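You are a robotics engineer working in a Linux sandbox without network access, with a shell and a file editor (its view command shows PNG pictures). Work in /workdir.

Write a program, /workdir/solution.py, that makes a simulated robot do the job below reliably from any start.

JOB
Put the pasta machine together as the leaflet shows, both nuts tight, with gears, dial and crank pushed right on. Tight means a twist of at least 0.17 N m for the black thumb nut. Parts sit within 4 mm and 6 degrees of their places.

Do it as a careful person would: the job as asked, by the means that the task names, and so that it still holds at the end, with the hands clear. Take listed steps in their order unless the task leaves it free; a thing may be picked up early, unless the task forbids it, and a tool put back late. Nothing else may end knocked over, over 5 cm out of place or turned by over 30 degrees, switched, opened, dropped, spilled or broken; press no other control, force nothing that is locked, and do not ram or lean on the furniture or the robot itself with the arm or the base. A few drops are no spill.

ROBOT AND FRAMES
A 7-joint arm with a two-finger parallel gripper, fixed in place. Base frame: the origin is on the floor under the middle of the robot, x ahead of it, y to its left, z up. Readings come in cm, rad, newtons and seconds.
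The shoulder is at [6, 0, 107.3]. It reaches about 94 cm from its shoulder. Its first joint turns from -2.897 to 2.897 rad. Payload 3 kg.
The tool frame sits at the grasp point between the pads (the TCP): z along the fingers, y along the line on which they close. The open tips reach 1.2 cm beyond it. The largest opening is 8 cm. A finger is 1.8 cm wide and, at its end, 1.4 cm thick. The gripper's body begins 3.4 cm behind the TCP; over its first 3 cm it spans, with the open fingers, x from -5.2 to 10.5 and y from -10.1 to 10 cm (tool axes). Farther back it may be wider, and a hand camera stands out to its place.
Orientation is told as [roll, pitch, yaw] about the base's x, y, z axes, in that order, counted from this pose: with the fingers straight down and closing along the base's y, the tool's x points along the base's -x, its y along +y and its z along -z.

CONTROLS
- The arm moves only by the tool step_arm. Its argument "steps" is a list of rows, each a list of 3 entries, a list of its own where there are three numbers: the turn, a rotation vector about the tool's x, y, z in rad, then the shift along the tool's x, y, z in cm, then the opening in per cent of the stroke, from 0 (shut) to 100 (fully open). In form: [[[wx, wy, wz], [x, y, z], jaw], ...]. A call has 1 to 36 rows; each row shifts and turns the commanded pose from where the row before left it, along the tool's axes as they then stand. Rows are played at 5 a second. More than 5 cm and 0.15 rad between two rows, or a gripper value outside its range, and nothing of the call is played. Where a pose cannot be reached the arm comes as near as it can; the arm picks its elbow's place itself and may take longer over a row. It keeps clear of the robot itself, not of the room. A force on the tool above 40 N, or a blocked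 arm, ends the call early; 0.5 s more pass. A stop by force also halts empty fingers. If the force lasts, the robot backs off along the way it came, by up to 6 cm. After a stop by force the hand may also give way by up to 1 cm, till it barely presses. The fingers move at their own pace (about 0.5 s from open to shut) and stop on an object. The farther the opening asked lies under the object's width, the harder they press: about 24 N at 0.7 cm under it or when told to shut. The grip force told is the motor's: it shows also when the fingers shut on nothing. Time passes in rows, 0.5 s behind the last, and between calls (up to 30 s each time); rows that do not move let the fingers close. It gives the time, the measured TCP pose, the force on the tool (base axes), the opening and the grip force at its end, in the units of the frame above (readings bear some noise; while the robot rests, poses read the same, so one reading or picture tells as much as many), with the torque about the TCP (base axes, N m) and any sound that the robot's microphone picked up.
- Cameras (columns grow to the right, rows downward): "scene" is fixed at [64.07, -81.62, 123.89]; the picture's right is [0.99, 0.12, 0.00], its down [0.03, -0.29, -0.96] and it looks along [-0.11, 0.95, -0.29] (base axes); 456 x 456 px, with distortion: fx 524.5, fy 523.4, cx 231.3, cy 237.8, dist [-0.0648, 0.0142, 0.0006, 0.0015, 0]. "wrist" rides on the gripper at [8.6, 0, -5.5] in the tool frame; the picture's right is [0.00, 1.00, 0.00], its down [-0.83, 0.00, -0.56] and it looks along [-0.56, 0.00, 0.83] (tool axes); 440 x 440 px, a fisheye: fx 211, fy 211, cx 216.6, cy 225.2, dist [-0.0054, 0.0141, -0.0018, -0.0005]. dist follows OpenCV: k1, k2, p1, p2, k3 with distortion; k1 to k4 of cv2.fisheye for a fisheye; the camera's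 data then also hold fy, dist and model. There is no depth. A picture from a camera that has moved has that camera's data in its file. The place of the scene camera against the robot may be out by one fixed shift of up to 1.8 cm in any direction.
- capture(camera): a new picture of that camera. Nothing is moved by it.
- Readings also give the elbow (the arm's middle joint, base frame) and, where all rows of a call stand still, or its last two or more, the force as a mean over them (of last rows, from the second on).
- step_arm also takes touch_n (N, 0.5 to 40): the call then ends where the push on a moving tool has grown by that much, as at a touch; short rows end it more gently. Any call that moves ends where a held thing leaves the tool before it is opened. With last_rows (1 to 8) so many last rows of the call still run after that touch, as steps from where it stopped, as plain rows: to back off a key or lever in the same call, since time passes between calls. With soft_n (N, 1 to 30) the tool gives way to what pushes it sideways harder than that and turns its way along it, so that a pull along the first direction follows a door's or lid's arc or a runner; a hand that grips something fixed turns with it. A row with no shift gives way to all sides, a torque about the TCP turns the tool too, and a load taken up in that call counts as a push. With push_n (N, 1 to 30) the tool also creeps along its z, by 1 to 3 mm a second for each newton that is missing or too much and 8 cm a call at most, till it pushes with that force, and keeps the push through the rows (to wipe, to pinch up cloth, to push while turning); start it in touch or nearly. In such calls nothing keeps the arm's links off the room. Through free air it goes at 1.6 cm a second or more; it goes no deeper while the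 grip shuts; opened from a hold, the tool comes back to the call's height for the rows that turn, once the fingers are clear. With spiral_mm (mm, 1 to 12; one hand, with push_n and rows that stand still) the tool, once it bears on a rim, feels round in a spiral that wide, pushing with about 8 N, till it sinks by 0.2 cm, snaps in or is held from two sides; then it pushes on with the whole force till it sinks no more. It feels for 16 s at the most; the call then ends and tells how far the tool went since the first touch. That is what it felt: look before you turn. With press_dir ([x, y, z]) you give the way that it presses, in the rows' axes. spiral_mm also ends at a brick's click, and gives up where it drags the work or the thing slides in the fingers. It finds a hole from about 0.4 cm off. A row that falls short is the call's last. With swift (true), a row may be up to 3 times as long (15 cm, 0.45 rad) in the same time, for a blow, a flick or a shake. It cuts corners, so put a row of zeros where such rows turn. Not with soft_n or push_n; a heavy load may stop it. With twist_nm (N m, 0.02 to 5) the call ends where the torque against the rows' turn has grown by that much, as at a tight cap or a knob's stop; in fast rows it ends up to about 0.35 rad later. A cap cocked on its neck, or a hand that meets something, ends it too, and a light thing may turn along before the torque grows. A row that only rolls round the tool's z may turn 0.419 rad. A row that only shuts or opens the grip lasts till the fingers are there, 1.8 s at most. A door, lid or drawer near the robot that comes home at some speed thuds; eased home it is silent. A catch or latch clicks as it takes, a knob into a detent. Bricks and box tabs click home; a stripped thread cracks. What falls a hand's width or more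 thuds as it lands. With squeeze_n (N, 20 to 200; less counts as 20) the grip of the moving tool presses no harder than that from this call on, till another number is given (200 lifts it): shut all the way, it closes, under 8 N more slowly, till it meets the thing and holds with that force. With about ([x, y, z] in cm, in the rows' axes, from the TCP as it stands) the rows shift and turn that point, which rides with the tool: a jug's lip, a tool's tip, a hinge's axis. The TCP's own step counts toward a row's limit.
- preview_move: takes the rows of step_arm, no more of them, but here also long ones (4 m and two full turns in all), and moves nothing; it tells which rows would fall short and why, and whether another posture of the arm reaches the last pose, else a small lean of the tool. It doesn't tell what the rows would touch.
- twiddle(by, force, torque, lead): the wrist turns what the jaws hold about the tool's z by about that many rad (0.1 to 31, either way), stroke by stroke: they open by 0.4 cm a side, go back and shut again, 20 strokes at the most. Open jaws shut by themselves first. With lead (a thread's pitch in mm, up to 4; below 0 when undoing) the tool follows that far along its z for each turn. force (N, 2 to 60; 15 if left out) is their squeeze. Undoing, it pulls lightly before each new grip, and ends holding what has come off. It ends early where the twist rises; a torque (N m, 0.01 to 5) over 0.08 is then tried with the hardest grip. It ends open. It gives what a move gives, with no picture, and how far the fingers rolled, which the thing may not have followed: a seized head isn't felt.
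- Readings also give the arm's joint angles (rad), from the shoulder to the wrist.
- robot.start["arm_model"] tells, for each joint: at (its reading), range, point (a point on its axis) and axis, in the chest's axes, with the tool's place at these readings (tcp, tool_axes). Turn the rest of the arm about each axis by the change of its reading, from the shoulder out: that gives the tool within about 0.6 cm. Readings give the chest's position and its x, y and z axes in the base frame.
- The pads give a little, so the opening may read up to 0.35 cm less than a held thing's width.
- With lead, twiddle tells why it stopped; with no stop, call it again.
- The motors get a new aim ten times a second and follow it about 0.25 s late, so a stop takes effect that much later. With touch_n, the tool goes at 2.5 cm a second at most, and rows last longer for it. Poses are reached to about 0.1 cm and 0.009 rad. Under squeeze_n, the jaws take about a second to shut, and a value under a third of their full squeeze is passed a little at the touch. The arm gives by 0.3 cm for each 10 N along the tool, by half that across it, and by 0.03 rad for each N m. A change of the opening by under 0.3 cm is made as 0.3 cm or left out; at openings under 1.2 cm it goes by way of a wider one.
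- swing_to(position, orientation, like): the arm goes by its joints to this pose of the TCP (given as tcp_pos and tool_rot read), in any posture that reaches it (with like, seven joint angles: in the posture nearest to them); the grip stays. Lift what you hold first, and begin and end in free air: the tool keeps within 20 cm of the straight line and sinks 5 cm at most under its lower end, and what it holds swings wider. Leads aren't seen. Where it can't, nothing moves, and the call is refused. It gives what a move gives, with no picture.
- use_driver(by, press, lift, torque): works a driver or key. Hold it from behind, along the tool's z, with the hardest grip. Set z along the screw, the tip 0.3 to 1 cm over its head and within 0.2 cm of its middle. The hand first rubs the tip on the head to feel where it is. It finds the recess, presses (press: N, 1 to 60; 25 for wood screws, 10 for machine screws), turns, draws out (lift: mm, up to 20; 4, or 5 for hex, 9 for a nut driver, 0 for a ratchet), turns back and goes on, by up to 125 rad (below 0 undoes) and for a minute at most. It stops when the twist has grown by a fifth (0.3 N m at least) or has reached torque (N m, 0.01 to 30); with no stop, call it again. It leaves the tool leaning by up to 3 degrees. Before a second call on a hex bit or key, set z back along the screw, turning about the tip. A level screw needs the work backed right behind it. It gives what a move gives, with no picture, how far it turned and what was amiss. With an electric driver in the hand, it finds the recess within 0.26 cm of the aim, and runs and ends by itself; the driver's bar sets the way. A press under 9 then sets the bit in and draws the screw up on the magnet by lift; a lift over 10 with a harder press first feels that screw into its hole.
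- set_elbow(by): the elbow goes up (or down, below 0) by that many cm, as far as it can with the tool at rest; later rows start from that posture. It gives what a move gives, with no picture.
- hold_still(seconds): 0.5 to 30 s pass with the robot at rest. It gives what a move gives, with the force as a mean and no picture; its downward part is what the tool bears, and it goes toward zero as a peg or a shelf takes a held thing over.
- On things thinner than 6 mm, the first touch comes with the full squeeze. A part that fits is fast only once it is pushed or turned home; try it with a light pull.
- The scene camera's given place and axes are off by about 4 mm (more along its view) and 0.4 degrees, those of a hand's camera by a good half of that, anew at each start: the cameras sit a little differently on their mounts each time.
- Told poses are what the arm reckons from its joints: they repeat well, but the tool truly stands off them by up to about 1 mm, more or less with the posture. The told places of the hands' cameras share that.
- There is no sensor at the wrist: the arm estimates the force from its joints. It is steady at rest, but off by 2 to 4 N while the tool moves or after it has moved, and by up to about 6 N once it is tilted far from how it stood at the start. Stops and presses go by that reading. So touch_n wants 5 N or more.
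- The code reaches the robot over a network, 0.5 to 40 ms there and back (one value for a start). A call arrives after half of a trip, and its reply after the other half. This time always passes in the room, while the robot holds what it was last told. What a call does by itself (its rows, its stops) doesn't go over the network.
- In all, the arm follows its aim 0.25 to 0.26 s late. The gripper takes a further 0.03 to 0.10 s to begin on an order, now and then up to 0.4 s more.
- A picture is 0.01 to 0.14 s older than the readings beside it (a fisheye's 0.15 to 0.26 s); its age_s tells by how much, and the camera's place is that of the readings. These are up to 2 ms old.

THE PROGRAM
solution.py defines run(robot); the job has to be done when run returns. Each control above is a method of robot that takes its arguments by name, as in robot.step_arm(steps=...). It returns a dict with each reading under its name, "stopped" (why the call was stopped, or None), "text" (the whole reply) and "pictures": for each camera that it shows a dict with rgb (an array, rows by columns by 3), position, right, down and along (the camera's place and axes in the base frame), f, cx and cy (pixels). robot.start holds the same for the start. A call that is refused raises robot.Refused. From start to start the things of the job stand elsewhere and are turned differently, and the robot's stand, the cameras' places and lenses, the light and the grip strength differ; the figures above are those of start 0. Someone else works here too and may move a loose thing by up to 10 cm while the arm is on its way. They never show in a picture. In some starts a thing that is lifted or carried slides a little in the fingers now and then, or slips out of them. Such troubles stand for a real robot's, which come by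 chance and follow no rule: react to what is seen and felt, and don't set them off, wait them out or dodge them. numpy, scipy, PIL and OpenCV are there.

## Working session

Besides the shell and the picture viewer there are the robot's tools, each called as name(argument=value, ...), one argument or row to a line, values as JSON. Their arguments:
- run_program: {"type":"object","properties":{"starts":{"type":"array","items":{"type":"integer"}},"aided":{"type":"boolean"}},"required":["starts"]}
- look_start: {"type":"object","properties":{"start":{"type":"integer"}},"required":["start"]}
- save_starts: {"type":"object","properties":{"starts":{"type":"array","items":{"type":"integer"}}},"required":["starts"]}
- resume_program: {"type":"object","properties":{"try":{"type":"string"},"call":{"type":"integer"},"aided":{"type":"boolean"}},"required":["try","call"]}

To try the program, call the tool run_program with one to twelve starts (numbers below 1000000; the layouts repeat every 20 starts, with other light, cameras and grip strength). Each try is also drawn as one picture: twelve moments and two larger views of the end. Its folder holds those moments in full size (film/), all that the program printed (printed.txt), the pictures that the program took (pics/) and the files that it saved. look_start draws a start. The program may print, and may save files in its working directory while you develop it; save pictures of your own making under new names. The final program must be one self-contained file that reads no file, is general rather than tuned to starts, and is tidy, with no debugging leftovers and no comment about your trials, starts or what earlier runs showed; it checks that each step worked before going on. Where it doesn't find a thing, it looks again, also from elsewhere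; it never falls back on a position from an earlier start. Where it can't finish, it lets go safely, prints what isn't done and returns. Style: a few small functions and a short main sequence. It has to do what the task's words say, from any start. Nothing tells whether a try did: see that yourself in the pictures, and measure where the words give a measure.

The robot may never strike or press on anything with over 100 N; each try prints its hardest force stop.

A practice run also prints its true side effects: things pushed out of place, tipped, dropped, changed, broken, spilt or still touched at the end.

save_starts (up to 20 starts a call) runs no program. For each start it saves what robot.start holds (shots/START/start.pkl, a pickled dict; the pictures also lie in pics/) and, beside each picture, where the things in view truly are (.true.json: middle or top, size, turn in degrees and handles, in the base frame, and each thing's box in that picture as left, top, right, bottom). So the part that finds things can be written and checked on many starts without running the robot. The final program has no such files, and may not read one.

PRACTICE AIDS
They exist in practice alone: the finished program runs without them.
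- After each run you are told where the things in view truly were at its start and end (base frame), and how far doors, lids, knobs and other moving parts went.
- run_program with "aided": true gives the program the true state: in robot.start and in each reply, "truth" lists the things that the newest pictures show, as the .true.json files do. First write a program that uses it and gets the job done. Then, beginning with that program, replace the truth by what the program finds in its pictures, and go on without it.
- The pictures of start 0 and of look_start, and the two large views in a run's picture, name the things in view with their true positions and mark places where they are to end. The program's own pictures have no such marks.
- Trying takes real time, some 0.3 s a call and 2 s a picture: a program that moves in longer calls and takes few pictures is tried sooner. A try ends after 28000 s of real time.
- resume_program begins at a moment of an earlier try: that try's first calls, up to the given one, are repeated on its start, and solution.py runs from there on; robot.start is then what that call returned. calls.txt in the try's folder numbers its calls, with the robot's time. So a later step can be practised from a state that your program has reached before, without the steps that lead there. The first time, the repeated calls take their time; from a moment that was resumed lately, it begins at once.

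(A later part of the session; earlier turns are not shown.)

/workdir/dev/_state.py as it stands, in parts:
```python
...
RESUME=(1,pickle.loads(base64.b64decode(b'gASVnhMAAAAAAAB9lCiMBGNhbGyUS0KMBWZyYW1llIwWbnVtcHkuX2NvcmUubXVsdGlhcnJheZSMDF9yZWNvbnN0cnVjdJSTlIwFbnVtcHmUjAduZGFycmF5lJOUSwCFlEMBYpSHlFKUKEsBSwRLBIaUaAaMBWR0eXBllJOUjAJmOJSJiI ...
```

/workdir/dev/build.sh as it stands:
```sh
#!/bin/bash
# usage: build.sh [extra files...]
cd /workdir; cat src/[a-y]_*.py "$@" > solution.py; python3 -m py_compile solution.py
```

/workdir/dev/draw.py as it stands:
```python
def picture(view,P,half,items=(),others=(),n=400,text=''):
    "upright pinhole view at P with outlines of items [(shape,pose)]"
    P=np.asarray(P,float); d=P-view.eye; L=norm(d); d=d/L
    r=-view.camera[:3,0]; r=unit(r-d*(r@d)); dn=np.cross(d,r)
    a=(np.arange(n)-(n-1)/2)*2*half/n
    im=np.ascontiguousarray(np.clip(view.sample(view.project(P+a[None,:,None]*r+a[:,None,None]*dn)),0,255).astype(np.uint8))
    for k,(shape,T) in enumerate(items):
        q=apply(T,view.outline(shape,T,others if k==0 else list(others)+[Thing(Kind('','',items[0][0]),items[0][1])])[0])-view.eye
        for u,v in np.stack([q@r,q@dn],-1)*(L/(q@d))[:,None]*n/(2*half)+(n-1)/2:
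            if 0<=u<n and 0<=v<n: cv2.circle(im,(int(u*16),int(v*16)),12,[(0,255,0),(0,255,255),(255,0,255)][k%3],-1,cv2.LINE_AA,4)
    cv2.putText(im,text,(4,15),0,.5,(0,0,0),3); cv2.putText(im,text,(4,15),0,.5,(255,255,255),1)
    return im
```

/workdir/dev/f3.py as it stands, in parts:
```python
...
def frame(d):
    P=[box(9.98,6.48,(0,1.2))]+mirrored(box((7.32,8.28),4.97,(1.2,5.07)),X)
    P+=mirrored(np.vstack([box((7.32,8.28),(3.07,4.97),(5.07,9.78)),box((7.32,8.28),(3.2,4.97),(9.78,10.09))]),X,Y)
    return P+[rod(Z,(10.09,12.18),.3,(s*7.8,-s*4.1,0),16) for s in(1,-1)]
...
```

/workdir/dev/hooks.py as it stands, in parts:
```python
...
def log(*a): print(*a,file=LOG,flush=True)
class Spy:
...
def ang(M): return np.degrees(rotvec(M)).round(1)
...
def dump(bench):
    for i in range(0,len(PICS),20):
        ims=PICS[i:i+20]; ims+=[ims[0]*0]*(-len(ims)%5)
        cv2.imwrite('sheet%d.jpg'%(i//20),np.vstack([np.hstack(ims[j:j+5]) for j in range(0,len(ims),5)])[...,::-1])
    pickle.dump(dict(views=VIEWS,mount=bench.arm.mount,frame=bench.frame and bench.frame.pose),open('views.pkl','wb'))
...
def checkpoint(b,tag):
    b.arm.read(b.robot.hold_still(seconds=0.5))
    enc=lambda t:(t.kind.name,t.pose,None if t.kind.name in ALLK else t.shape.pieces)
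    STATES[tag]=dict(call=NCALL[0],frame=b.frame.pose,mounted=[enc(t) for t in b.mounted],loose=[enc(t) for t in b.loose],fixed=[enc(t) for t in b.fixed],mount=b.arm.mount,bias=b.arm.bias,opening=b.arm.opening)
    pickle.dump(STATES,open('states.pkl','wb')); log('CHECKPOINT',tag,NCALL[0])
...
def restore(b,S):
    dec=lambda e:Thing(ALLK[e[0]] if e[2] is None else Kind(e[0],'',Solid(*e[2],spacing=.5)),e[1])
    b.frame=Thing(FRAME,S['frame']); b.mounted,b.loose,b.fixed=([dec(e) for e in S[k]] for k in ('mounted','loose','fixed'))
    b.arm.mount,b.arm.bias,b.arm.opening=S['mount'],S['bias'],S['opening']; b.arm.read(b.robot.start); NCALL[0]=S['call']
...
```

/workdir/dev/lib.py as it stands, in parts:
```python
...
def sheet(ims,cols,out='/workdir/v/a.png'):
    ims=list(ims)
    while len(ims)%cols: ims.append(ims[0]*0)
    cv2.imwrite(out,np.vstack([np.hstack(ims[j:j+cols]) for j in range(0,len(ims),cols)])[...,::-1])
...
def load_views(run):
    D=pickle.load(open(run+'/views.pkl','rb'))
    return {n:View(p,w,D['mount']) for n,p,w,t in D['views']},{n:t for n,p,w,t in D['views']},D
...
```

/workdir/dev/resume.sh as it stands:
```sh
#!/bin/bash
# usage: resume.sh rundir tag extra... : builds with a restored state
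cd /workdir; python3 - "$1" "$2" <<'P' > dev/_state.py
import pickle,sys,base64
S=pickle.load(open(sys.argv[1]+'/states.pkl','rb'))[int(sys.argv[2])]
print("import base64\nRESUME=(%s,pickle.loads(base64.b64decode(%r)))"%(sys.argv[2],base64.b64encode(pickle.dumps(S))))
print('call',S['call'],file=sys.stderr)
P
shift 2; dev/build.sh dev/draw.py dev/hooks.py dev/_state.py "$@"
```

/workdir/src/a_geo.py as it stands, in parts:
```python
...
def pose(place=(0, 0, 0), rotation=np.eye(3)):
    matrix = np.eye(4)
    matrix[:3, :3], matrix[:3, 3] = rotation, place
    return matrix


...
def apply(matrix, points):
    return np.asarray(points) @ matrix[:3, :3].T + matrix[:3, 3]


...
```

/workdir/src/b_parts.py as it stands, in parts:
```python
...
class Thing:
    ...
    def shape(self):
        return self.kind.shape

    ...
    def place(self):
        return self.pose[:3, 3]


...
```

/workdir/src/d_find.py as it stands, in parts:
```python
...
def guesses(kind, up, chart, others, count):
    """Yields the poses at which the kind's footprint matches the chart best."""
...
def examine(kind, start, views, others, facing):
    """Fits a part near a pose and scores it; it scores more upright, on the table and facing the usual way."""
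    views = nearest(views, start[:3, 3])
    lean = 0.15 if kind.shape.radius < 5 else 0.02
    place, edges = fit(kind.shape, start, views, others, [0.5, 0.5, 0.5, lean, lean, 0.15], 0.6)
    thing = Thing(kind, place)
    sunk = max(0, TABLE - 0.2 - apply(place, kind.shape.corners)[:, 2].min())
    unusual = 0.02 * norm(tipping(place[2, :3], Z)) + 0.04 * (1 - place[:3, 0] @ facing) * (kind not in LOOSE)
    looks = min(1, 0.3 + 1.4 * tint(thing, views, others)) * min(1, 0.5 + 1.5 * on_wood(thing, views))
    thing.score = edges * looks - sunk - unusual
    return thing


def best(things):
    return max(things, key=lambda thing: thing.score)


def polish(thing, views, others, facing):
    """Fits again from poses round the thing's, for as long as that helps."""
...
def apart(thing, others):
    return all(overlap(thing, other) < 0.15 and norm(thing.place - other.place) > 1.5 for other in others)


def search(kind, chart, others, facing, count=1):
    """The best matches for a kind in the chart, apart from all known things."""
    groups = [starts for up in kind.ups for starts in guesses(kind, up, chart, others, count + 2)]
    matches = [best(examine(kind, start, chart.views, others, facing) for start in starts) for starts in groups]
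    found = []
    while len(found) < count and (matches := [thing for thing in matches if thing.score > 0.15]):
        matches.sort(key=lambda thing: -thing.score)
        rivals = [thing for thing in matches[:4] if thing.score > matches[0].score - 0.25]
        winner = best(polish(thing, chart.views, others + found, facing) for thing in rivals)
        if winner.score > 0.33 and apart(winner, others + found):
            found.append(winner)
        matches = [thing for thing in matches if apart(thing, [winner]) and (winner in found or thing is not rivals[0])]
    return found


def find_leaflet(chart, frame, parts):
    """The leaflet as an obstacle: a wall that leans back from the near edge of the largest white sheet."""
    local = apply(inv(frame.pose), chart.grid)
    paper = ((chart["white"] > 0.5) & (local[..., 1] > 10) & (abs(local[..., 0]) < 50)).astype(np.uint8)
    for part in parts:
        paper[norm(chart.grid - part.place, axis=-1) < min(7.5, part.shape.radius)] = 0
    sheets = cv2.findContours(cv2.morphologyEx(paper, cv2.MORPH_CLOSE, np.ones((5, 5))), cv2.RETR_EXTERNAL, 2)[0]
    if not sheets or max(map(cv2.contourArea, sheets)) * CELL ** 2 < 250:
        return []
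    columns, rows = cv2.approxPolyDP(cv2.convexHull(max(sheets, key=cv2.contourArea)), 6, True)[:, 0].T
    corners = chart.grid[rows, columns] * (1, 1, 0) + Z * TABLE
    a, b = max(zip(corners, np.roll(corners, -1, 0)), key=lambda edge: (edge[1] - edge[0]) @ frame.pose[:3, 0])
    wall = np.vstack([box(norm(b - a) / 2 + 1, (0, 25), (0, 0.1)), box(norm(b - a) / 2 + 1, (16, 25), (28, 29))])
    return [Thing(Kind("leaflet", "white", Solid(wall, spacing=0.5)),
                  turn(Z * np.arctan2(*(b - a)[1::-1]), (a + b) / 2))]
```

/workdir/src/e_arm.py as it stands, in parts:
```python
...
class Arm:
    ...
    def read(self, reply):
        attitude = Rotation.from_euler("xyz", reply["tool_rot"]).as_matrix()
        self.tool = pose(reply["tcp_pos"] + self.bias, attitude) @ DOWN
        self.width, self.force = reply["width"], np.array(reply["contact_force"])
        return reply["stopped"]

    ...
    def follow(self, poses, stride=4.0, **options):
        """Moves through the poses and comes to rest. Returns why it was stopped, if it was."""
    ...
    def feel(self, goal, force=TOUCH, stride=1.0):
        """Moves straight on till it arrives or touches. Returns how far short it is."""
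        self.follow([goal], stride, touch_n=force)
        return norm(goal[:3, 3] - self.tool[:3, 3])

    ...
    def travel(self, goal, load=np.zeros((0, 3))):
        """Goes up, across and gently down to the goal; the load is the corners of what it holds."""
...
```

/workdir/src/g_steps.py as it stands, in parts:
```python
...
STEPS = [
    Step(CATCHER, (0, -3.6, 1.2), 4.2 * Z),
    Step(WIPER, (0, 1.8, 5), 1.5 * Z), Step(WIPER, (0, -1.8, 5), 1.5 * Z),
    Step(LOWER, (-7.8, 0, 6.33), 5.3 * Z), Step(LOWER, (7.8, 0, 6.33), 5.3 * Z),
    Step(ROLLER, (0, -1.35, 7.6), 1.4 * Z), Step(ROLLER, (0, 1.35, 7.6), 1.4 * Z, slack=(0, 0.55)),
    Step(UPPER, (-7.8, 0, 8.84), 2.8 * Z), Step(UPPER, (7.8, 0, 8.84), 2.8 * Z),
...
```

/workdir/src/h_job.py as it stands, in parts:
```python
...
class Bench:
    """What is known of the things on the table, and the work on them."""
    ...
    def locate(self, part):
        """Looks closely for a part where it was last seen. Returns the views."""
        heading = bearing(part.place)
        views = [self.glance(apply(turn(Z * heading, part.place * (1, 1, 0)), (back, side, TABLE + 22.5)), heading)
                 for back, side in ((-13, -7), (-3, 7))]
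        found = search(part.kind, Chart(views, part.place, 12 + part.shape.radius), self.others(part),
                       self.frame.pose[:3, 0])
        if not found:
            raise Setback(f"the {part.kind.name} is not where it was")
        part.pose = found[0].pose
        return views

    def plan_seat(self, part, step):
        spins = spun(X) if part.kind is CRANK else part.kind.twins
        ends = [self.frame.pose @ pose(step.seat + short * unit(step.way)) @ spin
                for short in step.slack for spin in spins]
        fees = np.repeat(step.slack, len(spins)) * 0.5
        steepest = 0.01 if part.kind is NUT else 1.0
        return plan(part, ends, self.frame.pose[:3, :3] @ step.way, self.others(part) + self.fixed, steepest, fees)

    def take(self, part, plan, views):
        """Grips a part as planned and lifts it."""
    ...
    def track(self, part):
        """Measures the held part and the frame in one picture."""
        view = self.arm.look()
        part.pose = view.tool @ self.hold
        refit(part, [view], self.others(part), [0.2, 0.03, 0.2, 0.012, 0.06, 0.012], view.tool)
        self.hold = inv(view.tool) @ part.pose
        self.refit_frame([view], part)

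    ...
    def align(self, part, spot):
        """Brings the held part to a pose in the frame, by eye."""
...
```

View /workdir/v/a.png

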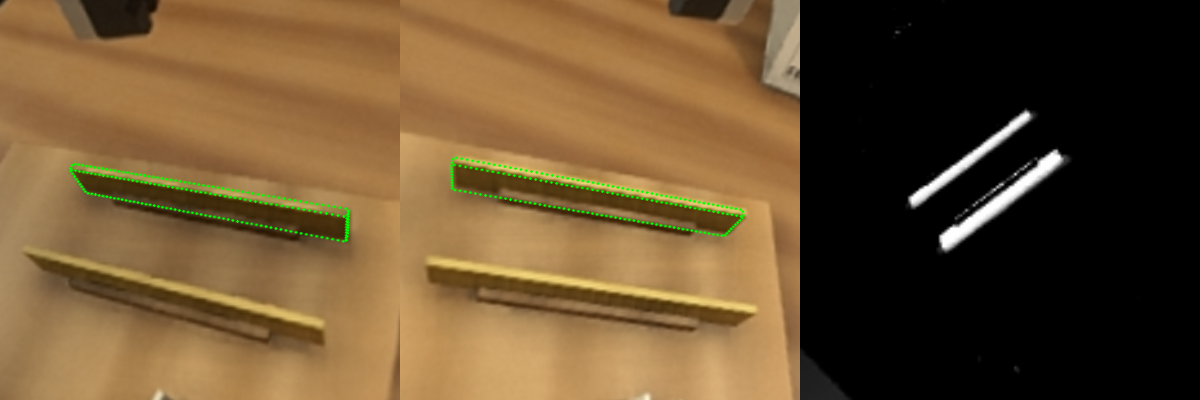

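```bash
cd /workdir; python3 - <<'E'
p='src/d_find.py'; s=open(p).read()
a=s.index("def search("); b=s.index("def find_leaflet")
s=s[:a]+'''def search(kind, chart, others, facing, count=1, hints=()):
    """The best matches for a kind in the chart, apart from all known things."""
    groups = [starts for up in kind.ups for starts in guesses(kind, up, chart, others, count + 2)]
    matches = [best(examine(kind, start, chart.views, others, facing) for start in starts)
               for starts in groups + [[hint] for hint in hints]]
    matches = sorted((thing for thing in matches if thing.score > 0.15), key=lambda thing: -thing.score)
    found = []
    while len(found) < count and matches:
        rivals = [polish(thing, chart.views, others + found, facing)
                  for thing in matches[:4] if thing.score > matches[0].score - 0.25]
        good = [thing for thing in rivals if thing.score > 0.33 and apart(thing, others + found)]
        found += [best(good)] if good else []
        matches = [thing for thing in matches if apart(thing, found)] if good else matches[len(rivals):]
    return found


'''+s[b:]
s=s.replace("0.04 * (1 - place[:3, 0] @ facing)","0.06 * (1 - place[:3, 0] @ facing)")
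open(p,'w').write(s)
p='src/h_job.py'; s=open(p).read()
s=s.replace('''                       self.frame.pose[:3, 0])
        if not found''','''                       self.frame.pose[:3, 0], hints=[part.pose])
        if not found''')
open(p,'w').write(s)
E
dev/resume.sh runs/012_start23 1 dev/x2.py
```

```text
call 66
```

resume_program(
  try="runs/012_start23",
  call=66,
  aided=true,
)

```text
start 23: the program ran to its end; ended at 387 s after 116 calls; force stops 1, the hardest at 46 N; side effects: pm roller0 is still touched; picture: runs/014_start23/film.png
truly, at the start (base frame, cm): pasta machine frame middle [51.8, 31.6, 80.6], turned -45.0 degrees; lower bearing middle [27.2, 49.9, 76.5], turned -37.0 degrees; upper bearing middle [12.2, 56.2, 76.5], turned -24.0 degrees; roller wiper middle [36.1, 65.1, 76.4], turned -37.0 degrees; pasta roller middle [80.7, 16.0, 76.9], turned -141.0 degrees; brass gear middle [62.3, 11.3, 76.9], turned 124.0 degrees; lower bearing middle [31.6, 46.6, 76.5], turned -37.0 degrees; upper bearing middle [33.4, 57.4, 76.5], turned -43.0 degrees; roller wiper middle [39.2, 69.1, 76.4], turned -37.0 degrees; pasta roller middle [85.4, 19.7, 76.9], turned -141.0 degrees; brass gear middle [65.9, 6.5, 76.9], turned 124.0 degrees; thickness dial middle [20.4, 53.1, 77.2], turned 146.0 degrees; pasta crank middle [24.5, 61.9, 76.9], turned -127.0 degrees; roller cover middle [72.7, 12.5, 76.4], turned -53.0 degrees; feed hopper middle [70.4, 40.7, 77.2], turned -45.0 degrees; flour catcher middle [58.7, 52.3, 76.6], turned -45.0 degrees
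truly, at the end (base frame, cm): pasta machine frame middle [52.1, 32.0, 80.6], turned -45.0 degrees; lower bearing middle [46.6, 37.5, 82.9], turned -45.0 degrees; upper bearing middle [12.2, 56.2, 76.5], turned -24.0 degrees; roller wiper middle [50.9, 30.7, 79.4], turned -45.0 degrees; pasta roller middle [51.0, 31.0, 85.6], turned 1.0 degrees; brass gear middle [62.3, 11.3, 76.9], turned 75.0 degrees; lower bearing middle [57.4, 26.1, 82.7], turned -45.0 degrees; roller wiper middle [53.3, 33.5, 80.0], turned -46.0 degrees; pasta roller middle [85.4, 19.6, 76.9], turned 37.0 degrees; brass gear middle [65.9, 6.5, 76.9], turned 67.0 degrees; thickness dial middle [20.4, 53.1, 77.2], turned 57.0 degrees; pasta crank middle [24.4, 61.8, 76.9], turned -127.0 degrees; roller cover middle [72.7, 12.4, 76.4], turned -53.0 degrees; feed hopper middle [70.4, 40.7, 77.2], turned -45.0 degrees; flour catcher middle [51.8, 31.6, 77.0], turned -45.0 degrees; black thumb nut middle [68.9, 2.6, 76.0], turned -53.0 degrees
, in reach
    raise Setback("something is in the way")
<run_path>.Setback: something is in the way
```

```bash
cd /workdir; cat runs/014_start23/log.txt | cut -c1-170 | awk '/STEP/{n++} n>=1' | head -120
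```

```text
STEP wiper
   68 t165 15  [43.61 62.14 91.46] F [ 2.8  0.6 -0.3] w 8.0 0.1 
   70 t168 8  [32.14 69.18 91.51] F [ 3.  -0.6  0.5] w 8.0 0.0 
 locate wiper [39.16 69.08 76.43] tilt 1.0
 plan wiper w 0.4 tcp in part [-0.   0.   1.3] picktilt 1 room 0.60 lean [-0. -0.] cam [1. 0.] end [0.  1.8 5. ]
   72 t174 16  [39.39 69.03 90.93] F [ 1.3 -0.9  1.9] w 1.6 0.0 
   73 t179 12 8 [39.26 69.1  81.68] F [3.1 0.  0.1] w 1.6 0.1 
   75 t181 6 8 [39.2  68.97 78.57] F [ 2.5 -0.8 -0.5] w 1.6 0.0 
   76 t182 3 8 [39.25 69.01 77.76] F [ 2.7  0.3 -0.5] w 1.6 0.1 
   77 t184 5  [39.25 69.02 77.76] F [ 2.7  0.9 -0.5] w 0.32 30.7 
   78 t186 6  [39.29 69.   80.69] F [ 1.7 -1.3 -0.1] w 0.32 31.6 
   79 t190 20  [53.2  33.2  92.36] F [ 1.3 -0.3 -1.4] w 0.32 31.2 
   80 t194 10 8 [53.24 33.2  84.48] F [ 2.  -0.2  0.9] w 0.32 30.5 
 track wiper [-0.1   1.65  8.85] [-0.1 -1.4  0.1] hold [0.01 0.02 1.16] frame [52.09 32.03 74.54] sc 0.75 0.87
   82 t197 5 8 [53.45 33.21 82.13] F [ 4.7 -0.5 -0.4] w 0.32 30.7 
 track wiper [0.2  1.83 6.24] [0.3 5.5 0.6] hold [0.2  0.01 1.38] frame [52.08 32.01 74.53] sc 0.74 0.92
   84 t198 3 8 [53.31 33.46 82.51] F [ 2.1 -0.2  2.2] w 0.32 31.6 
 track wiper [0.12 1.89 6.66] [-0.2 -1.2  0.1] hold [0.27 0.01 1.39] frame [52.05 32.01 74.55] sc 0.73 0.91
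   86 t200 3 8 [53.12 33.46 82.32] F [2.  0.2 3.2] w 0.32 30.9 
 track wiper [-0.24  1.78  6.49] [0. 7. 0.] hold [0.08 0.01 1.34] frame [52.07 32.03 74.54] sc 0.77 0.89
   88 t201 3 8 [53.16 33.33 82.28] F [ 4.9 -1.   2.6] w 0.32 31.3 
 track wiper [0.13 1.72 6.35] [-0.1  0.2 -0. ] hold [0.13 0.01 1.47] frame [52.05 32.03 74.56] sc 0.82 0.93
   90 t202 3 8 [53.16 33.54 82.36] F [ 3.5  0.2 -0.4] w 0.32 30.6 
   91 t204 7 10 [53.22 33.54 81.31] F [ 4.3 -2.   7.7] w 0.32 30.6 
 left 0.3936807114951176
   92 t206 5  [53.22 33.55 81.31] F [ 3.1 -1.4 -0.2] w 1.12 0.2 
   93 t209 7 8 [52.66 34.   84.86] F [ 2.2 -1.9 -2.7] w 1.12 0.0 
 done [-0.01  2.01  5.33] [ 4.8 -3.8 -0.4] 0.81 TRUE frame [52.1, 32.0] -45.0 | [-0.35  1.91  5.5 ] y-1 t5
CHECKPOINT 2 95
STEP wiper
   96 t216 24  [40.54 57.96 91.58] F [ 1.6  0.1 -1.6] w 8.0 0.2 
   98 t218 9  [30.87 69.74 91.47] F [ 3.3 -1.  -0.5] w 8.0 0.2 
 locate wiper [36.13 65.16 76.19] tilt 5.0
 plan wiper w 0.4 tcp in part [-0.   0.   1.3] picktilt 5 room 0.36 lean [-0. -0.] cam [1. 0.] end [-0.  -1.8  5. ]
   100 t224 16  [36.47 65.52 91.31] F [ 2.6 -0.1 -0.8] w 1.08 0.1 
   101 t229 12 8 [36.44 65.41 81.42] F [ 2.9 -0.3 -0.1] w 1.08 0.1 
   103 t232 6 8 [36.31 65.24 78.27] F [ 3.2 -1.8 -0.1] w 1.08 0.1 
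   104 t233 3 8 [36.21 65.14 77.54] F [ 2.3  0.5 -0.3] w 1.08 0.1 
   105 t234 5  [36.23 65.16 77.54] F [ 3.   0.5 -1. ] w 0.32 30.9 
   106 t236 6  [36.2  65.16 80.52] F [ 2.4 -1.4 -0.8] w 0.32 30.9 
   107 t241 21  [50.9  30.66 92.26] F [ 1.7 -0.2 -0.2] w 0.32 30.9 
   108 t245 10 8 [50.82 30.68 84.68] F [1.2 0.  0.2] w 0.32 30.7 
 track wiper [-0.04 -1.79  8.88] [ 0.4 -0.7  0. ] hold [-0.02 -0.    1.31] frame [52.06 32.04 74.55] sc 0.80 0.89
   110 t247 5 8 [50.9  30.63 82.27] F [ 1.4  1.1 -0.1] w 0.32 31.5 
 track wiper [ 0.03 -1.79  6.59] [-0.2  5.3  0.1] hold [-0.02 -0.    1.22] frame [52.04 32.03 74.56] sc 0.77 0.88
   112 t249 3 8 [50.81 30.79 82.27] F [ 1.6 -1.3 -1.1] w 0.32 31.6 
 track wiper [-0.01 -1.73  6.67] [-0.1 -0.6 -0.1] hold [ 0.   -0.01  1.12] frame [52.06 32.03 74.55] sc 0.75 0.89
   114 t250 3 8 [50.77 30.63 82.06] F [ 3.7 -2.2 -0.3] w 0.32 31.3 
 track wiper [ 0.06 -1.87  6.5 ] [ 0.2 -0.2 -0.1] hold [ 0.02 -0.01  1.07] frame [52.07 32.03 74.54] sc 0.77 0.94
   116 t252 3 8 [50.81 30.78 82.06] F [ 2.8 -0.7  1.2] w 0.32 30.9 
 track wiper [-0.04 -1.77  6.51] [ 0.2 -0.5 -0.1] hold [ 0.02 -0.01  1.05] frame [52.06 32.03 74.55] sc 0.76 0.89
   118 t253 3 8 [50.82 30.77 82.06] F [ 1.3 -0.5 -1.1] w 0.32 30.7 
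   119 t255 9 10 [50.83 30.77 81.01] F [ 2.9 -0.7  0.2] w 0.32 31.1 stopped in row 6: the force on the tool changed by as much as was aske
 left 0.45928240619496064
   120 t256 5  [50.83 30.77 81.02] F [ 3.  -1.1  0.6] w 1.12 0.0 
   121 t259 7 8 [50.68 30.86 84.99] F [ 2.  -0.8 -0.7] w 1.12 0.0 
 done [ 0.04 -1.8   4.96] [-0.2  0.4 -0.5] 0.77 TRUE frame [52.1, 32.0] -45.0 | [ 0.07 -1.77  4.9 ] y0 t0; [-0.35  1.91  5.5 ] y-1 t5
CHECKPOINT 3 123
STEP lower bearing
   124 t266 23  [31.92 42.95 91.47] F [ 2.3 -1.1 -0.2] w 8.0 0.0 
   126 t268 11  [22.96 57.68 91.55] F [ 1.6 -2.  -0.2] w 8.0 0.2 
 locate lower bearing [27.16 49.96 76.72] tilt 1.0
 plan lower bearing w 1.1 tcp in part [-0.   0.   0.9] picktilt 1 room 1.00 lean [-0. -0.] cam [-0.  1.] end [-7.8   0.    6.33]
   128 t280 26  [27.22 49.82 90.9 ] F [ 0.9  0.1 -0.2] w 3.12 0.1 
   129 t284 12 8 [27.26 49.81 81.53] F [ 4.  -0.3 -1.2] w 3.12 0.0 
   131 t287 6 8 [27.19 49.9  78.38] F [ 2.2 -0.5 -2.2] w 3.12 0.1 
   132 t288 3 8 [27.28 49.99 77.54] F [ 3.1 -1.3  1.3] w 3.12 0.0 
   133 t290 5  [27.28 49.99 77.55] F [ 3.3 -1.6  1.2] w 1.04 31.1 
   134 t291 6  [27.26 49.95 80.49] F [ 1.7 -1.5 -1.3] w 1.04 30.4 
   135 t295 16  [46.6  37.46 91.79] F [ 3.8 -0.8 -0.6] w 1.04 30.7 
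   136 t297 5 8 [46.6  37.45 89.4 ] F [ 2.2 -0.3  0.1] w 1.04 31.4 
 track lower bearing [-7.82 -0.19 13.86] [   0.1   -1.2 -179.9] hold [-0.23  0.    1.  ] frame [52.06 32.04 74.52] sc 0.86 0.83
   138 t299 5 8 [46.75 37.62 87.16] F [ 2.3 -0.1 -0.2] w 1.04 30.9 
 track lower bearing [-7.83  0.   11.66] [  0.5   0.3 179.6] hold [-0.27  0.    1.02] frame [52.08 32.04 74.52] sc 0.87 0.78
   140 t303 20 10 [46.69 37.57 83.92] F [ 2.7 -0.5  1. ] w 1.04 31.1 stopped in row 13: the force on the tool changed by as much as was ask
 left 2.091934613099816
   141 t304 5  [46.69 37.57 83.92] F [ 3.   0.1 -0.7] w 1.76 0.1 
   142 t307 7 8 [46.64 37.51 87.84] F [ 1.4 -0.6 -0.8] w 1.76 0.1 
 done [-7.83 -0.1   8.3 ] [  -0.1    1.  -179.9] 0.86 TRUE frame [52.1, 32.0] -45.0 | [-7.78  0.    8.4 ] y0 t2
CHECKPOINT 4 144
STEP lower bearing
   145 t314 26  [35.7  39.38 91.49] F [3.  0.6 0.2] w 7.96 0.0 
   147 t317 11  [28.15 54.82 91.37] F [ 3.1  0.6 -1.6] w 7.96 0.0 
 locate lower bearing [31.53 46.66 76.82] tilt 1.0
 plan lower bearing w 1.1 tcp in part [-0.   0.   0.9] picktilt 1 room 1.00 lean [-0.  0.] cam [ 0. -1.] end [7.8  0.   6.33]
   149 t324 9  [31.55 46.57 90.96] F [2.8 0.2 0.5] w 3.08 0.0 
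   150 t329 12 8 [31.56 46.56 81.61] F [ 5.2  1.7 -0.9] w 3.08 0.1 
   152 t331 6 8 [31.56 46.63 78.34] F [ 1.4 -2.3 -0.7] w 3.08 0.1 
   153 t333 3 8 [31.58 46.62 77.6 ] F [ 3.2  1.1 -0.8] w 3.08 0.1 
   154 t334 5  [31.58 46.62 77.6 ] F [ 3.3  1.2 -0.7] w 1.04 31.5 
   155 t336 6  [31.56 46.55 80.54] F [ 3.7 -1.1 -1.1] w 1.04 30.9 
   156 t341 20  [57.89 26.54 91.78] F [ 5.3 -2.9 -1.4] w 1.04 31.3 
   157 t343 5 8 [57.71 26.54 89.36] F [ 2.4 -1.8 -1.1] w 1.04 31.0 
 track lower bearing [ 7.79  0.17 13.82] [ 0.  -0.2  0.3] hold [-0.08  0.    1.09] frame [52.03 31.99 74.53] sc 0.88 0.77
   159 t345 5 8 [57.56 26.44 87.13] F [ 1.2  0.  -1.2] w 1.04 30.7 
 track lower bearing [ 7.76  0.09 11.56] [-0.1  0.1  0.3] hold [-0.1  -0.    1.11] frame [51.98 31.99 74.54] sc 0.84 0.72
   161 t346 3 8 [57.51 26.3  87.23] F [1.7 0.2 0.8] w 1.04 31.3 
 track lower bearing [ 7.82 -0.04 11.63] [-0.2  0.  -0.2] hold [-0.11 -0.    1.12] frame [52.01 31.95 74.54] sc 0.82 0.75
   163 t348 20 10 [57.56 26.38 86.33] F [ 2.3  0.  -1. ] w 1.04 30.7 stopped in row 6: the force on the tool changed by as much as was aske
 left 4.403232861962755
   164 t349 5  [57.58 26.32 86.43] F [ 2.8  0.2 -3.6] w 1.76 0.2 stopped in row 1: the force on the tool passed its limit at 46 N (the 
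   165 t352 7 8 [57.55 26.35 90.41] F [ 2.8  0.5 -1.9] w 1.76 0.0 
 done [ 7.54  0.43 10.67] [ 1.9  3.4 -0.6] 0.5 TRUE frame [52.1, 32.0] -45.0 | [-7.78  0.    8.4 ] y0 t2; [ 7.85 -0.49  8.2 ] y1 t56
CHECKPOINT 5 167
STEP roller
   168 t357 13  [77.97  8.21 91.55] F [ 2.9 -0.4 -1.9] w 7.96 0.1 
   170 t359 8  [76.73 21.68 91.37] F [ 2.  -0.6 -0.2] w 7.96 0.0 
 locate roller [80.68 16.12 76.91] tilt 1.0
 plan roller w 2.5 tcp in part [-0.   0.   0.3] picktilt 1 room 0.22 lean [ -0. -15.] cam [-1. -0.] end [ 0.   -1.35  7.6 ]
   172 t366 13  [80.65 16.03 90.84] F [ 1.8  0.  -0.2] w 3.08 0.1 
   173 t371 12 8 [80.74 16.03 81.24] F [2.7 0.  0.1] w 3.08 0.1 
   175 t373 6 8 [80.71 16.   77.99] F [3.1 0.6 0.6] w 3.08 0.1 
   176 t374 3 8 [80.62 15.97 77.27] F [ 3.5 -1.7 -0.9] w 3.08 0.0 
   177 t376 5  [80.63 15.99 77.25] F [ 3.3 -0.6 -1.1] w 2.4 30.8 
   178 t378 6  [80.64 15.96 80.23] F [ 4.7 -1.  -2.9] w 2.4 30.9 
   179 t382 20  [51.04 30.81 92.18] F [ 5.2  0.9 -4.3] w 2.4 31.3 
   180 t386 9 8 [51.   30.86 86.05] F [ 3.5  0.3 -3.4] w 2.44 30.7 
 track roller [ 0.16 -1.47 11.39] [15.  -7.7 -0.1] hold [-0.14  0.01  0.2 ] frame [52.03 32.01 74.5 ] sc 0.75 0.91
   182 t387 5 8 [50.96 30.95 85.85] F [ 1.3 -1.6 -3. ] w 2.44 31.1 stopped in row 2: the force on the tool changed by as much as was aske
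:
```

View /workdir/runs/014_start23/sheet0.jpg

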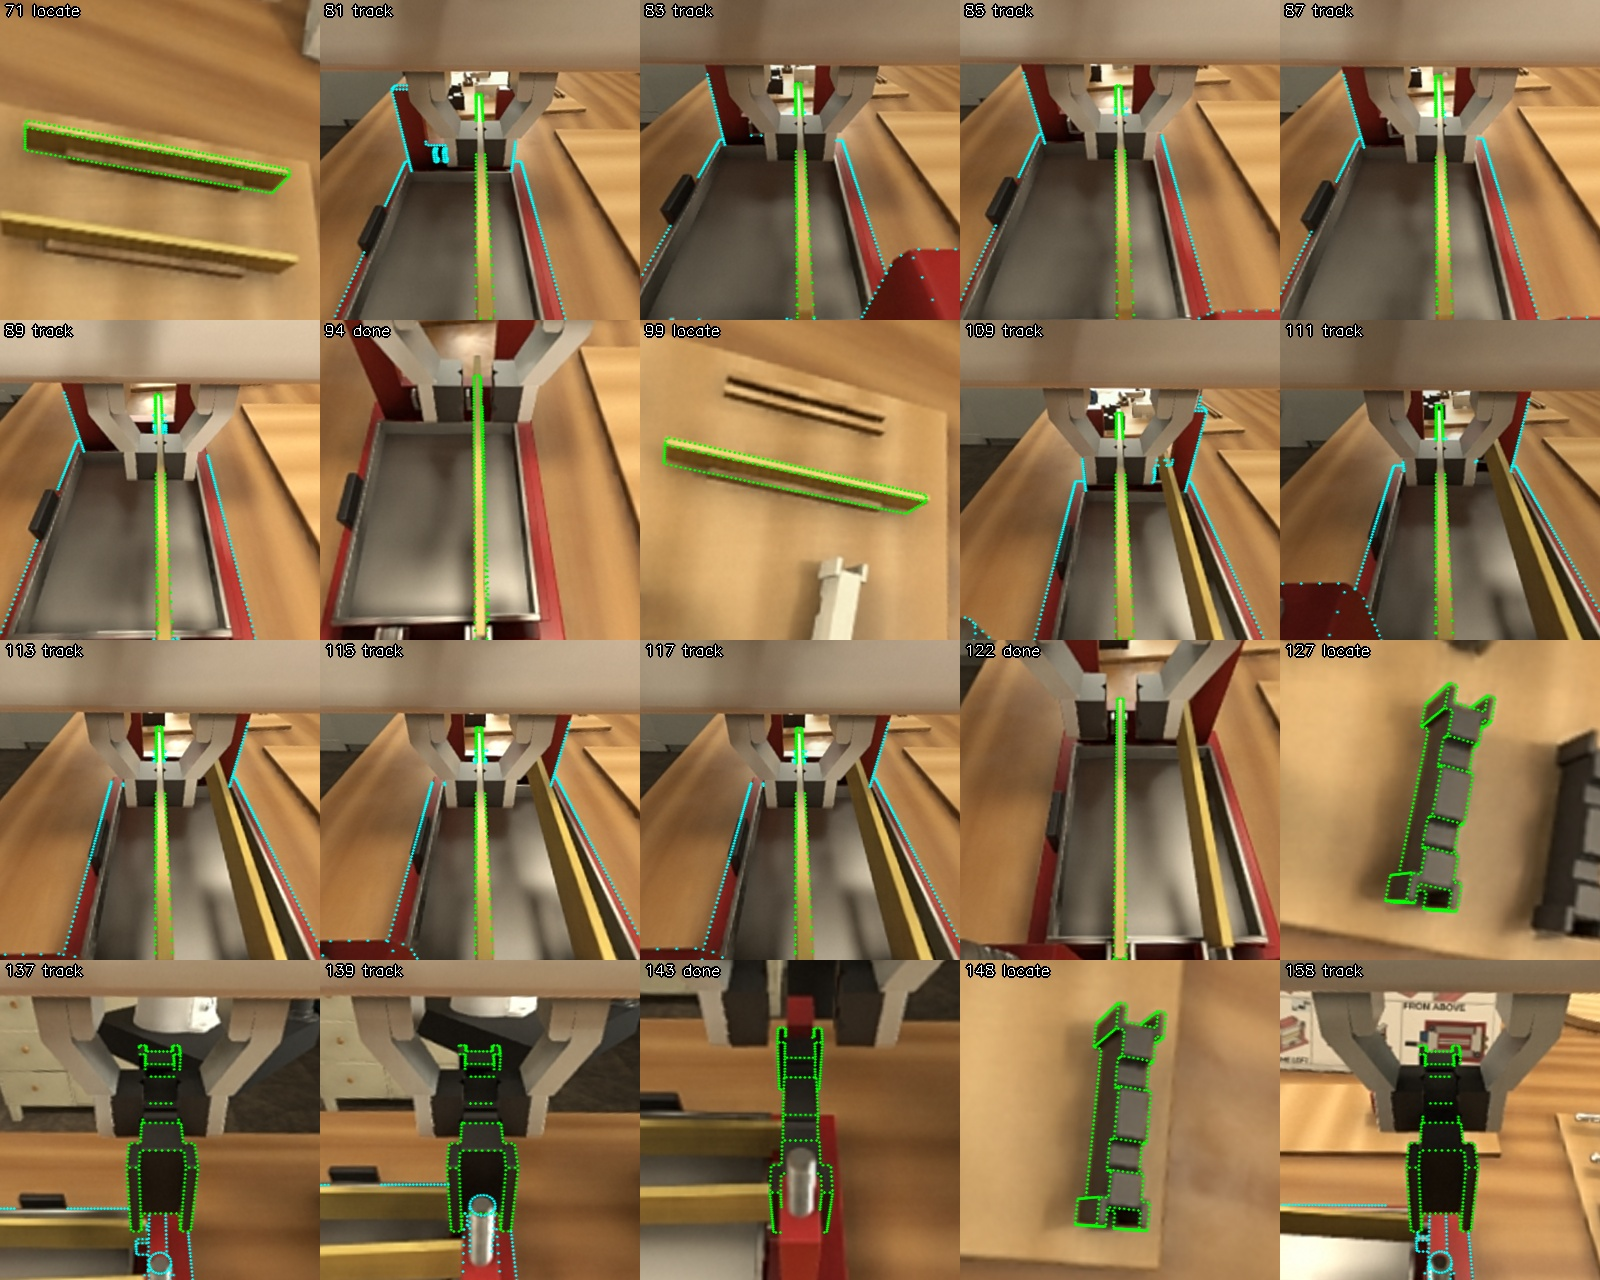

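```bash
cd /workdir; cat > dev/u1.py <<'E'
exec(open('/workdir/dev/lib.py').read())
V,T,D=load_views('runs/014_start23'); F=D['frame']
sheet([picture(V[n],apply(F,p),h,[],n=500,text=str(n)) for n,p,h in [(139,(-7.8,2.5,10.5),3.5),(143,(-7.8,1,9.5),4.5),(162,(7.8,-2.5,10.5),3.5),(166,(7.8,0,9),5.5),(181,(7.8,0,8),6),(181,(-7.8,0,8),6)]],3)
E
OMP_NUM_THREADS=1 python3 dev/u1.py; grep -n "^16[34] \|^140 " runs/014_start23/calls.txt; cat runs/014_start23/printed.txt | head -c 600
```

```text
140:140 302.8 s step_arm
163:163 348.5 s step_arm
164:164 349.4 s step_arm
, in reach
    raise Setback("something is in the way")
<run_path>.Setback: something is in the way
```

View /workdir/v/a.png

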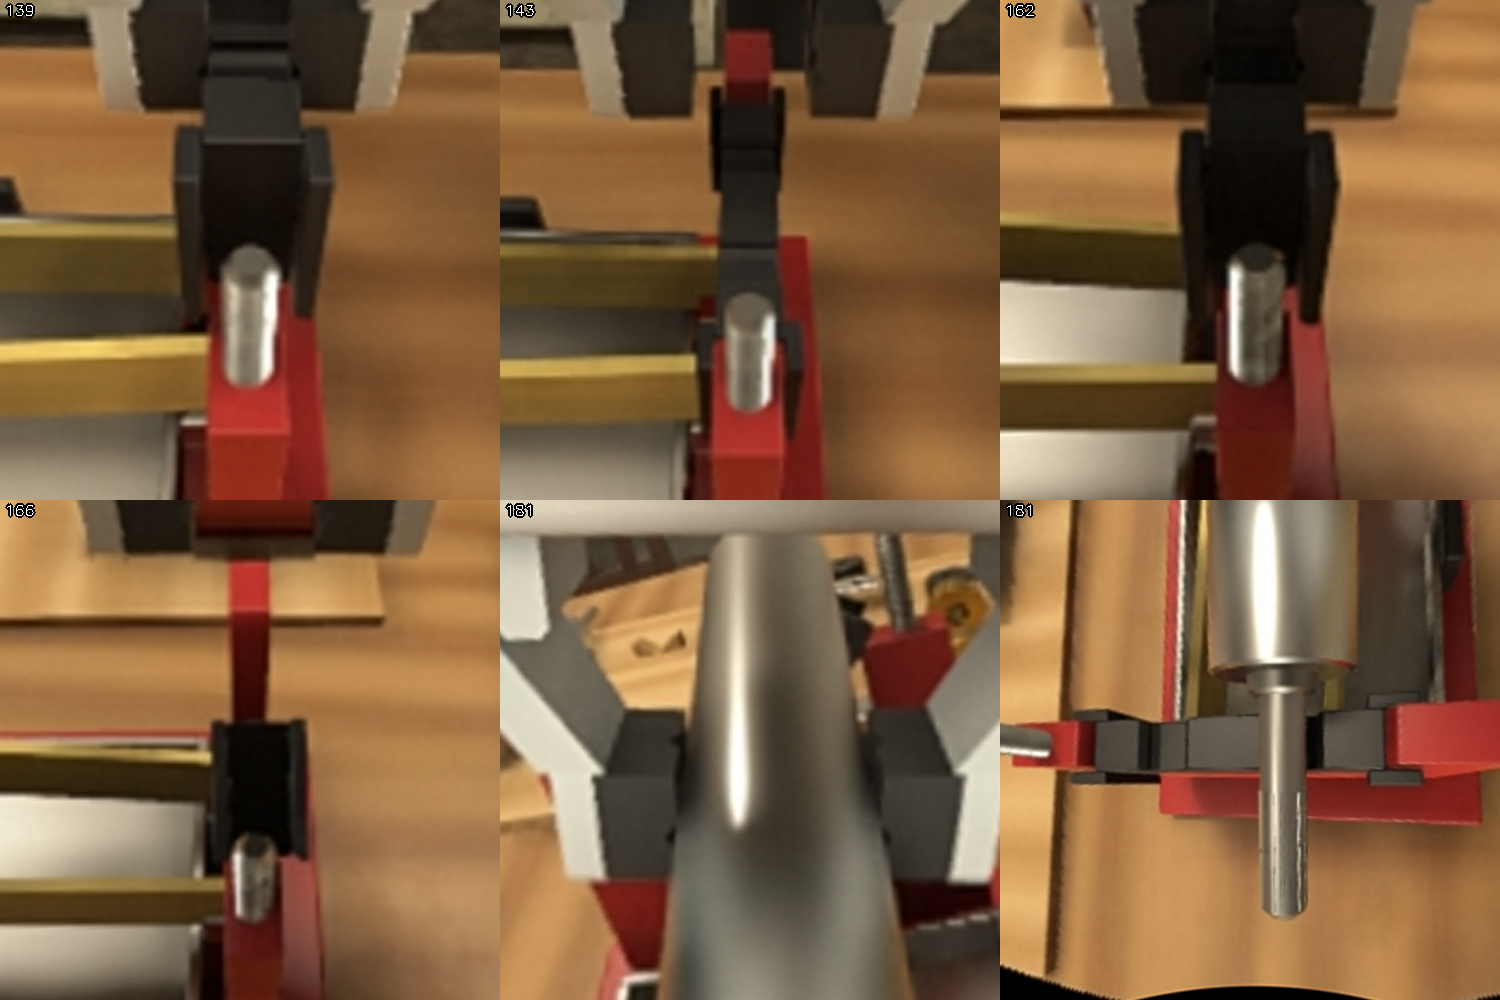

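```bash
cd /workdir; cat > dev/x3.py <<'E'
def rel(b,part,goal):
    L=inv(b.frame.pose)@part.pose; return L[:3,3]-goal[:3,3],ang(L@inv(goal))
def run(robot):
    b=Bench(Spy(robot)); first=RESUME[0]; restore(b,RESUME[1]); step=STEPS[first]; arm=b.arm
    try:
        part=next(p for p in b.loose if p.kind is step.kind); views=b.locate(part); pl=b.plan_seat(part,step); b.take(part,pl,views)
        end=inv(b.frame.pose)@pl.end; entry=pose(step.way)@end
        arm.travel(b.frame.pose@pose(2*Z)@entry@inv(b.hold),apply(b.hold,part.shape.corners)); b.track(part); b.align(part,entry); checkpoint(b,100)
        for off in [(0,0),(.1,0),(-.1,0),(0,.12),(0,-.12),(.2,0),(-.2,0),(0,.24),(0,-.24)]:
            spot=pose((*off,0))@entry
            b.align(part,spot); F=b.frame.pose; r0=rel(b,part,entry); h0=b.hold; t0=inv(F)@arm.tool
            left=arm.feel(pose(-1.4*Z)@arm.tool,6,0.15); t1=inv(F)@arm.tool; f=arm.force@F[:3,:3]
            b.track(part); r1=rel(b,part,entry)
            log('EXP',off,'before',*r0,'left %.2f'%left,'tool moved',t1[:3,3]-t0[:3,3],'F',f,'after',*r1,'slip',(b.hold@inv(h0))[:3,3],ang(b.hold@inv(h0)),'frame',b.frame.place)
            arm.follow([F@t0],0.5)
    except Exception: log(traceback.format_exc()[-600:]); print(traceback.format_exc()[-100:])
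    dump(b)
E
dev/resume.sh runs/014_start23 4 dev/x3.py
```

```text
call 144
```

resume_program(
  try="runs/014_start23",
  call=144,
  aided=true,
)

```text
start 23: the program ran to its end; ended at 415 s after 86 calls; force stops 0; side effects: pm low1 is still touched; picture: runs/015_start23/film.png
truly, at the start (base frame, cm): pasta machine frame middle [51.8, 31.6, 80.6], turned -45.0 degrees; lower bearing middle [27.2, 49.9, 76.5], turned -37.0 degrees; upper bearing middle [12.2, 56.2, 76.5], turned -24.0 degrees; roller wiper middle [36.1, 65.1, 76.4], turned -37.0 degrees; pasta roller middle [80.7, 16.0, 76.9], turned -141.0 degrees; brass gear middle [62.3, 11.3, 76.9], turned 124.0 degrees; lower bearing middle [31.6, 46.6, 76.5], turned -37.0 degrees; upper bearing middle [33.4, 57.4, 76.5], turned -43.0 degrees; roller wiper middle [39.2, 69.1, 76.4], turned -37.0 degrees; pasta roller middle [85.4, 19.7, 76.9], turned -141.0 degrees; brass gear middle [65.9, 6.5, 76.9], turned 124.0 degrees; thickness dial middle [20.4, 53.1, 77.2], turned 146.0 degrees; pasta crank middle [24.5, 61.9, 76.9], turned -127.0 degrees; roller cover middle [72.7, 12.5, 76.4], turned -53.0 degrees; feed hopper middle [70.4, 40.7, 77.2], turned -45.0 degrees; flour catcher middle [58.7, 52.3, 76.6], turned -45.0 degrees
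truly, at the end (base frame, cm): pasta machine frame middle [52.1, 32.0, 80.6], turned -45.0 degrees; lower bearing middle [46.6, 37.5, 82.9], turned -45.0 degrees; upper bearing middle [12.2, 56.2, 76.5], turned -24.0 degrees; roller wiper middle [50.9, 30.7, 79.4], turned -45.0 degrees; pasta roller middle [80.7, 16.0, 76.9], turned -141.0 degrees; brass gear middle [62.3, 11.3, 76.9], turned 124.0 degrees; lower bearing middle [57.2, 26.1, 86.1], turned -45.0 degrees; upper bearing middle [33.3, 57.4, 76.5], turned -43.0 degrees; roller wiper middle [53.2, 33.5, 80.0], turned -46.0 degrees; pasta roller middle [85.4, 19.7, 76.9], turned -141.0 degrees; brass gear middle [65.9, 6.5, 76.9], turned 124.0 degrees; thickness dial middle [20.4, 53.1, 77.2], turned 55.0 degrees; pasta crank middle [24.4, 61.8, 76.9], turned -127.0 degrees; roller cover middle [72.7, 12.5, 76.4], turned -53.0 degrees; feed hopper middle [70.4, 40.7, 77.2], turned -45.0 degrees; flour catcher middle [51.8, 31.6, 77.0], turned -45.0 degrees
```

```bash
cd /workdir; grep -E "EXP|Trace|Error|Setb|limit" runs/015_start23/log.txt | tr -s ' '
```

```text
EXP (0, 0) before [ 0.05 0.06 -0.04] [-0.1 -0. -0. ] left 0.16 tool moved [-0.08 0.14 -1.39] F [ 3.49 5.57 -0.4 ] after [-0.04 0.19 -1.4 ] [ 0.6 -0.1 0. ] slip [-0.01 0. -0.03] [ 0.1 -0.6 -0. ] frame [51.98 31.97 74.55]
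EXP (0.1, 0) before [0.08 0.01 0.02] [-0.6 0.2 -0. ] left 0.86 tool moved [-0.01 -0.03 -0.54] F [1.49 3.04 0.9 ] after [ 0.06 0.01 -0.35] [3.7 0. 0. ] slip [ 0.06 0.01 -0.16] [ 0.1 -4.4 -0.1] frame [52.03 31.96 74.54]
EXP (-0.1, 0) before [-0.09 0.02 0. ] [-0.9 0.2 -0.5] left 0.85 tool moved [ 0.01 -0.01 -0.55] F [ 2.98 2.68 -2.01] after [-0.06 0.02 -0.53] [-0.6 0.3 -0.5] slip [ 0.01 0. -0.03] [-0.1 -0.4 0. ] frame [52. 31.97 74.55]
EXP (0, 0.12) before [-0.02 0.17 -0.17] [-2.4 -0.5 0.4] left 0.36 tool moved [-0.06 0.11 -1.06] F [ 2.55 1.41 -2.01] after [-0.02 0.25 -0.98] [-0.5 0.1 -0.1] slip [-0.01 -0. -0.01] [-0.1 0.3 0. ] frame [52.02 31.95 74.57]
EXP (0, -0.12) before [-0.01 -0.13 0.02] [-0. 0.3 -0.3] left 0.89 tool moved [ 0.03 -0.03 -0.51] F [1.64 3.33 2.69] after [ 0.01 -0.16 -0.47] [ 0.2 0.3 -0.2] slip [-0. -0. -0.01] [-0.1 -0.2 0. ] frame [52.04 31.94 74.57]
EXP (0.2, 0) before [ 0.24 0.05 -0.03] [-0.3 -0.1 0.3] left 0.97 tool moved [ 0.01 0.04 -0.43] F [ 3.04 1.48 -1.51] after [ 0.27 0.05 -0.42] [ 0.3 -0. 0.3] slip [ 0.05 0. -0.04] [-0.1 -0.2 -0. ] frame [52.02 31.95 74.55]
EXP (-0.2, 0) before [-0.26 0. 0. ] [ 0.3 -0. -0.2] left 0.94 tool moved [ 0.02 0.03 -0.46] F [2.83 1.55 0.59] after [-0.26 0.04 -0.44] [ 0.5 -0. -0.1] slip [-0. -0. 0.01] [ 0. -0.1 -0. ] frame [52.01 31.95 74.56]
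EXP (0, 0.24) before [0.03 0.25 0.03] [-0.2 0. -0.1] left 0.07 tool moved [ 0.01 0.05 -1.43] F [ 2.76 2.19 -0.91] after [ 0.05 0.26 -1.38] [ 0.3 0.1 -0.1] slip [ 0. 0. -0.02] [-0. -0.5 -0.1] frame [52.02 31.95 74.58]
EXP (0, -0.24) before [-0.03 -0.16 0.04] [-0.2 -0. -0. ] left 0.96 tool moved [-0.03 -0. -0.44] F [2.26 3.68 0.08] after [-0.06 -0.24 -0.47] [ 0.3 -0. -0.1] slip [-0. -0. -0.02] [-0. -0.5 0. ] frame [52.03 31.92 74.55]
```

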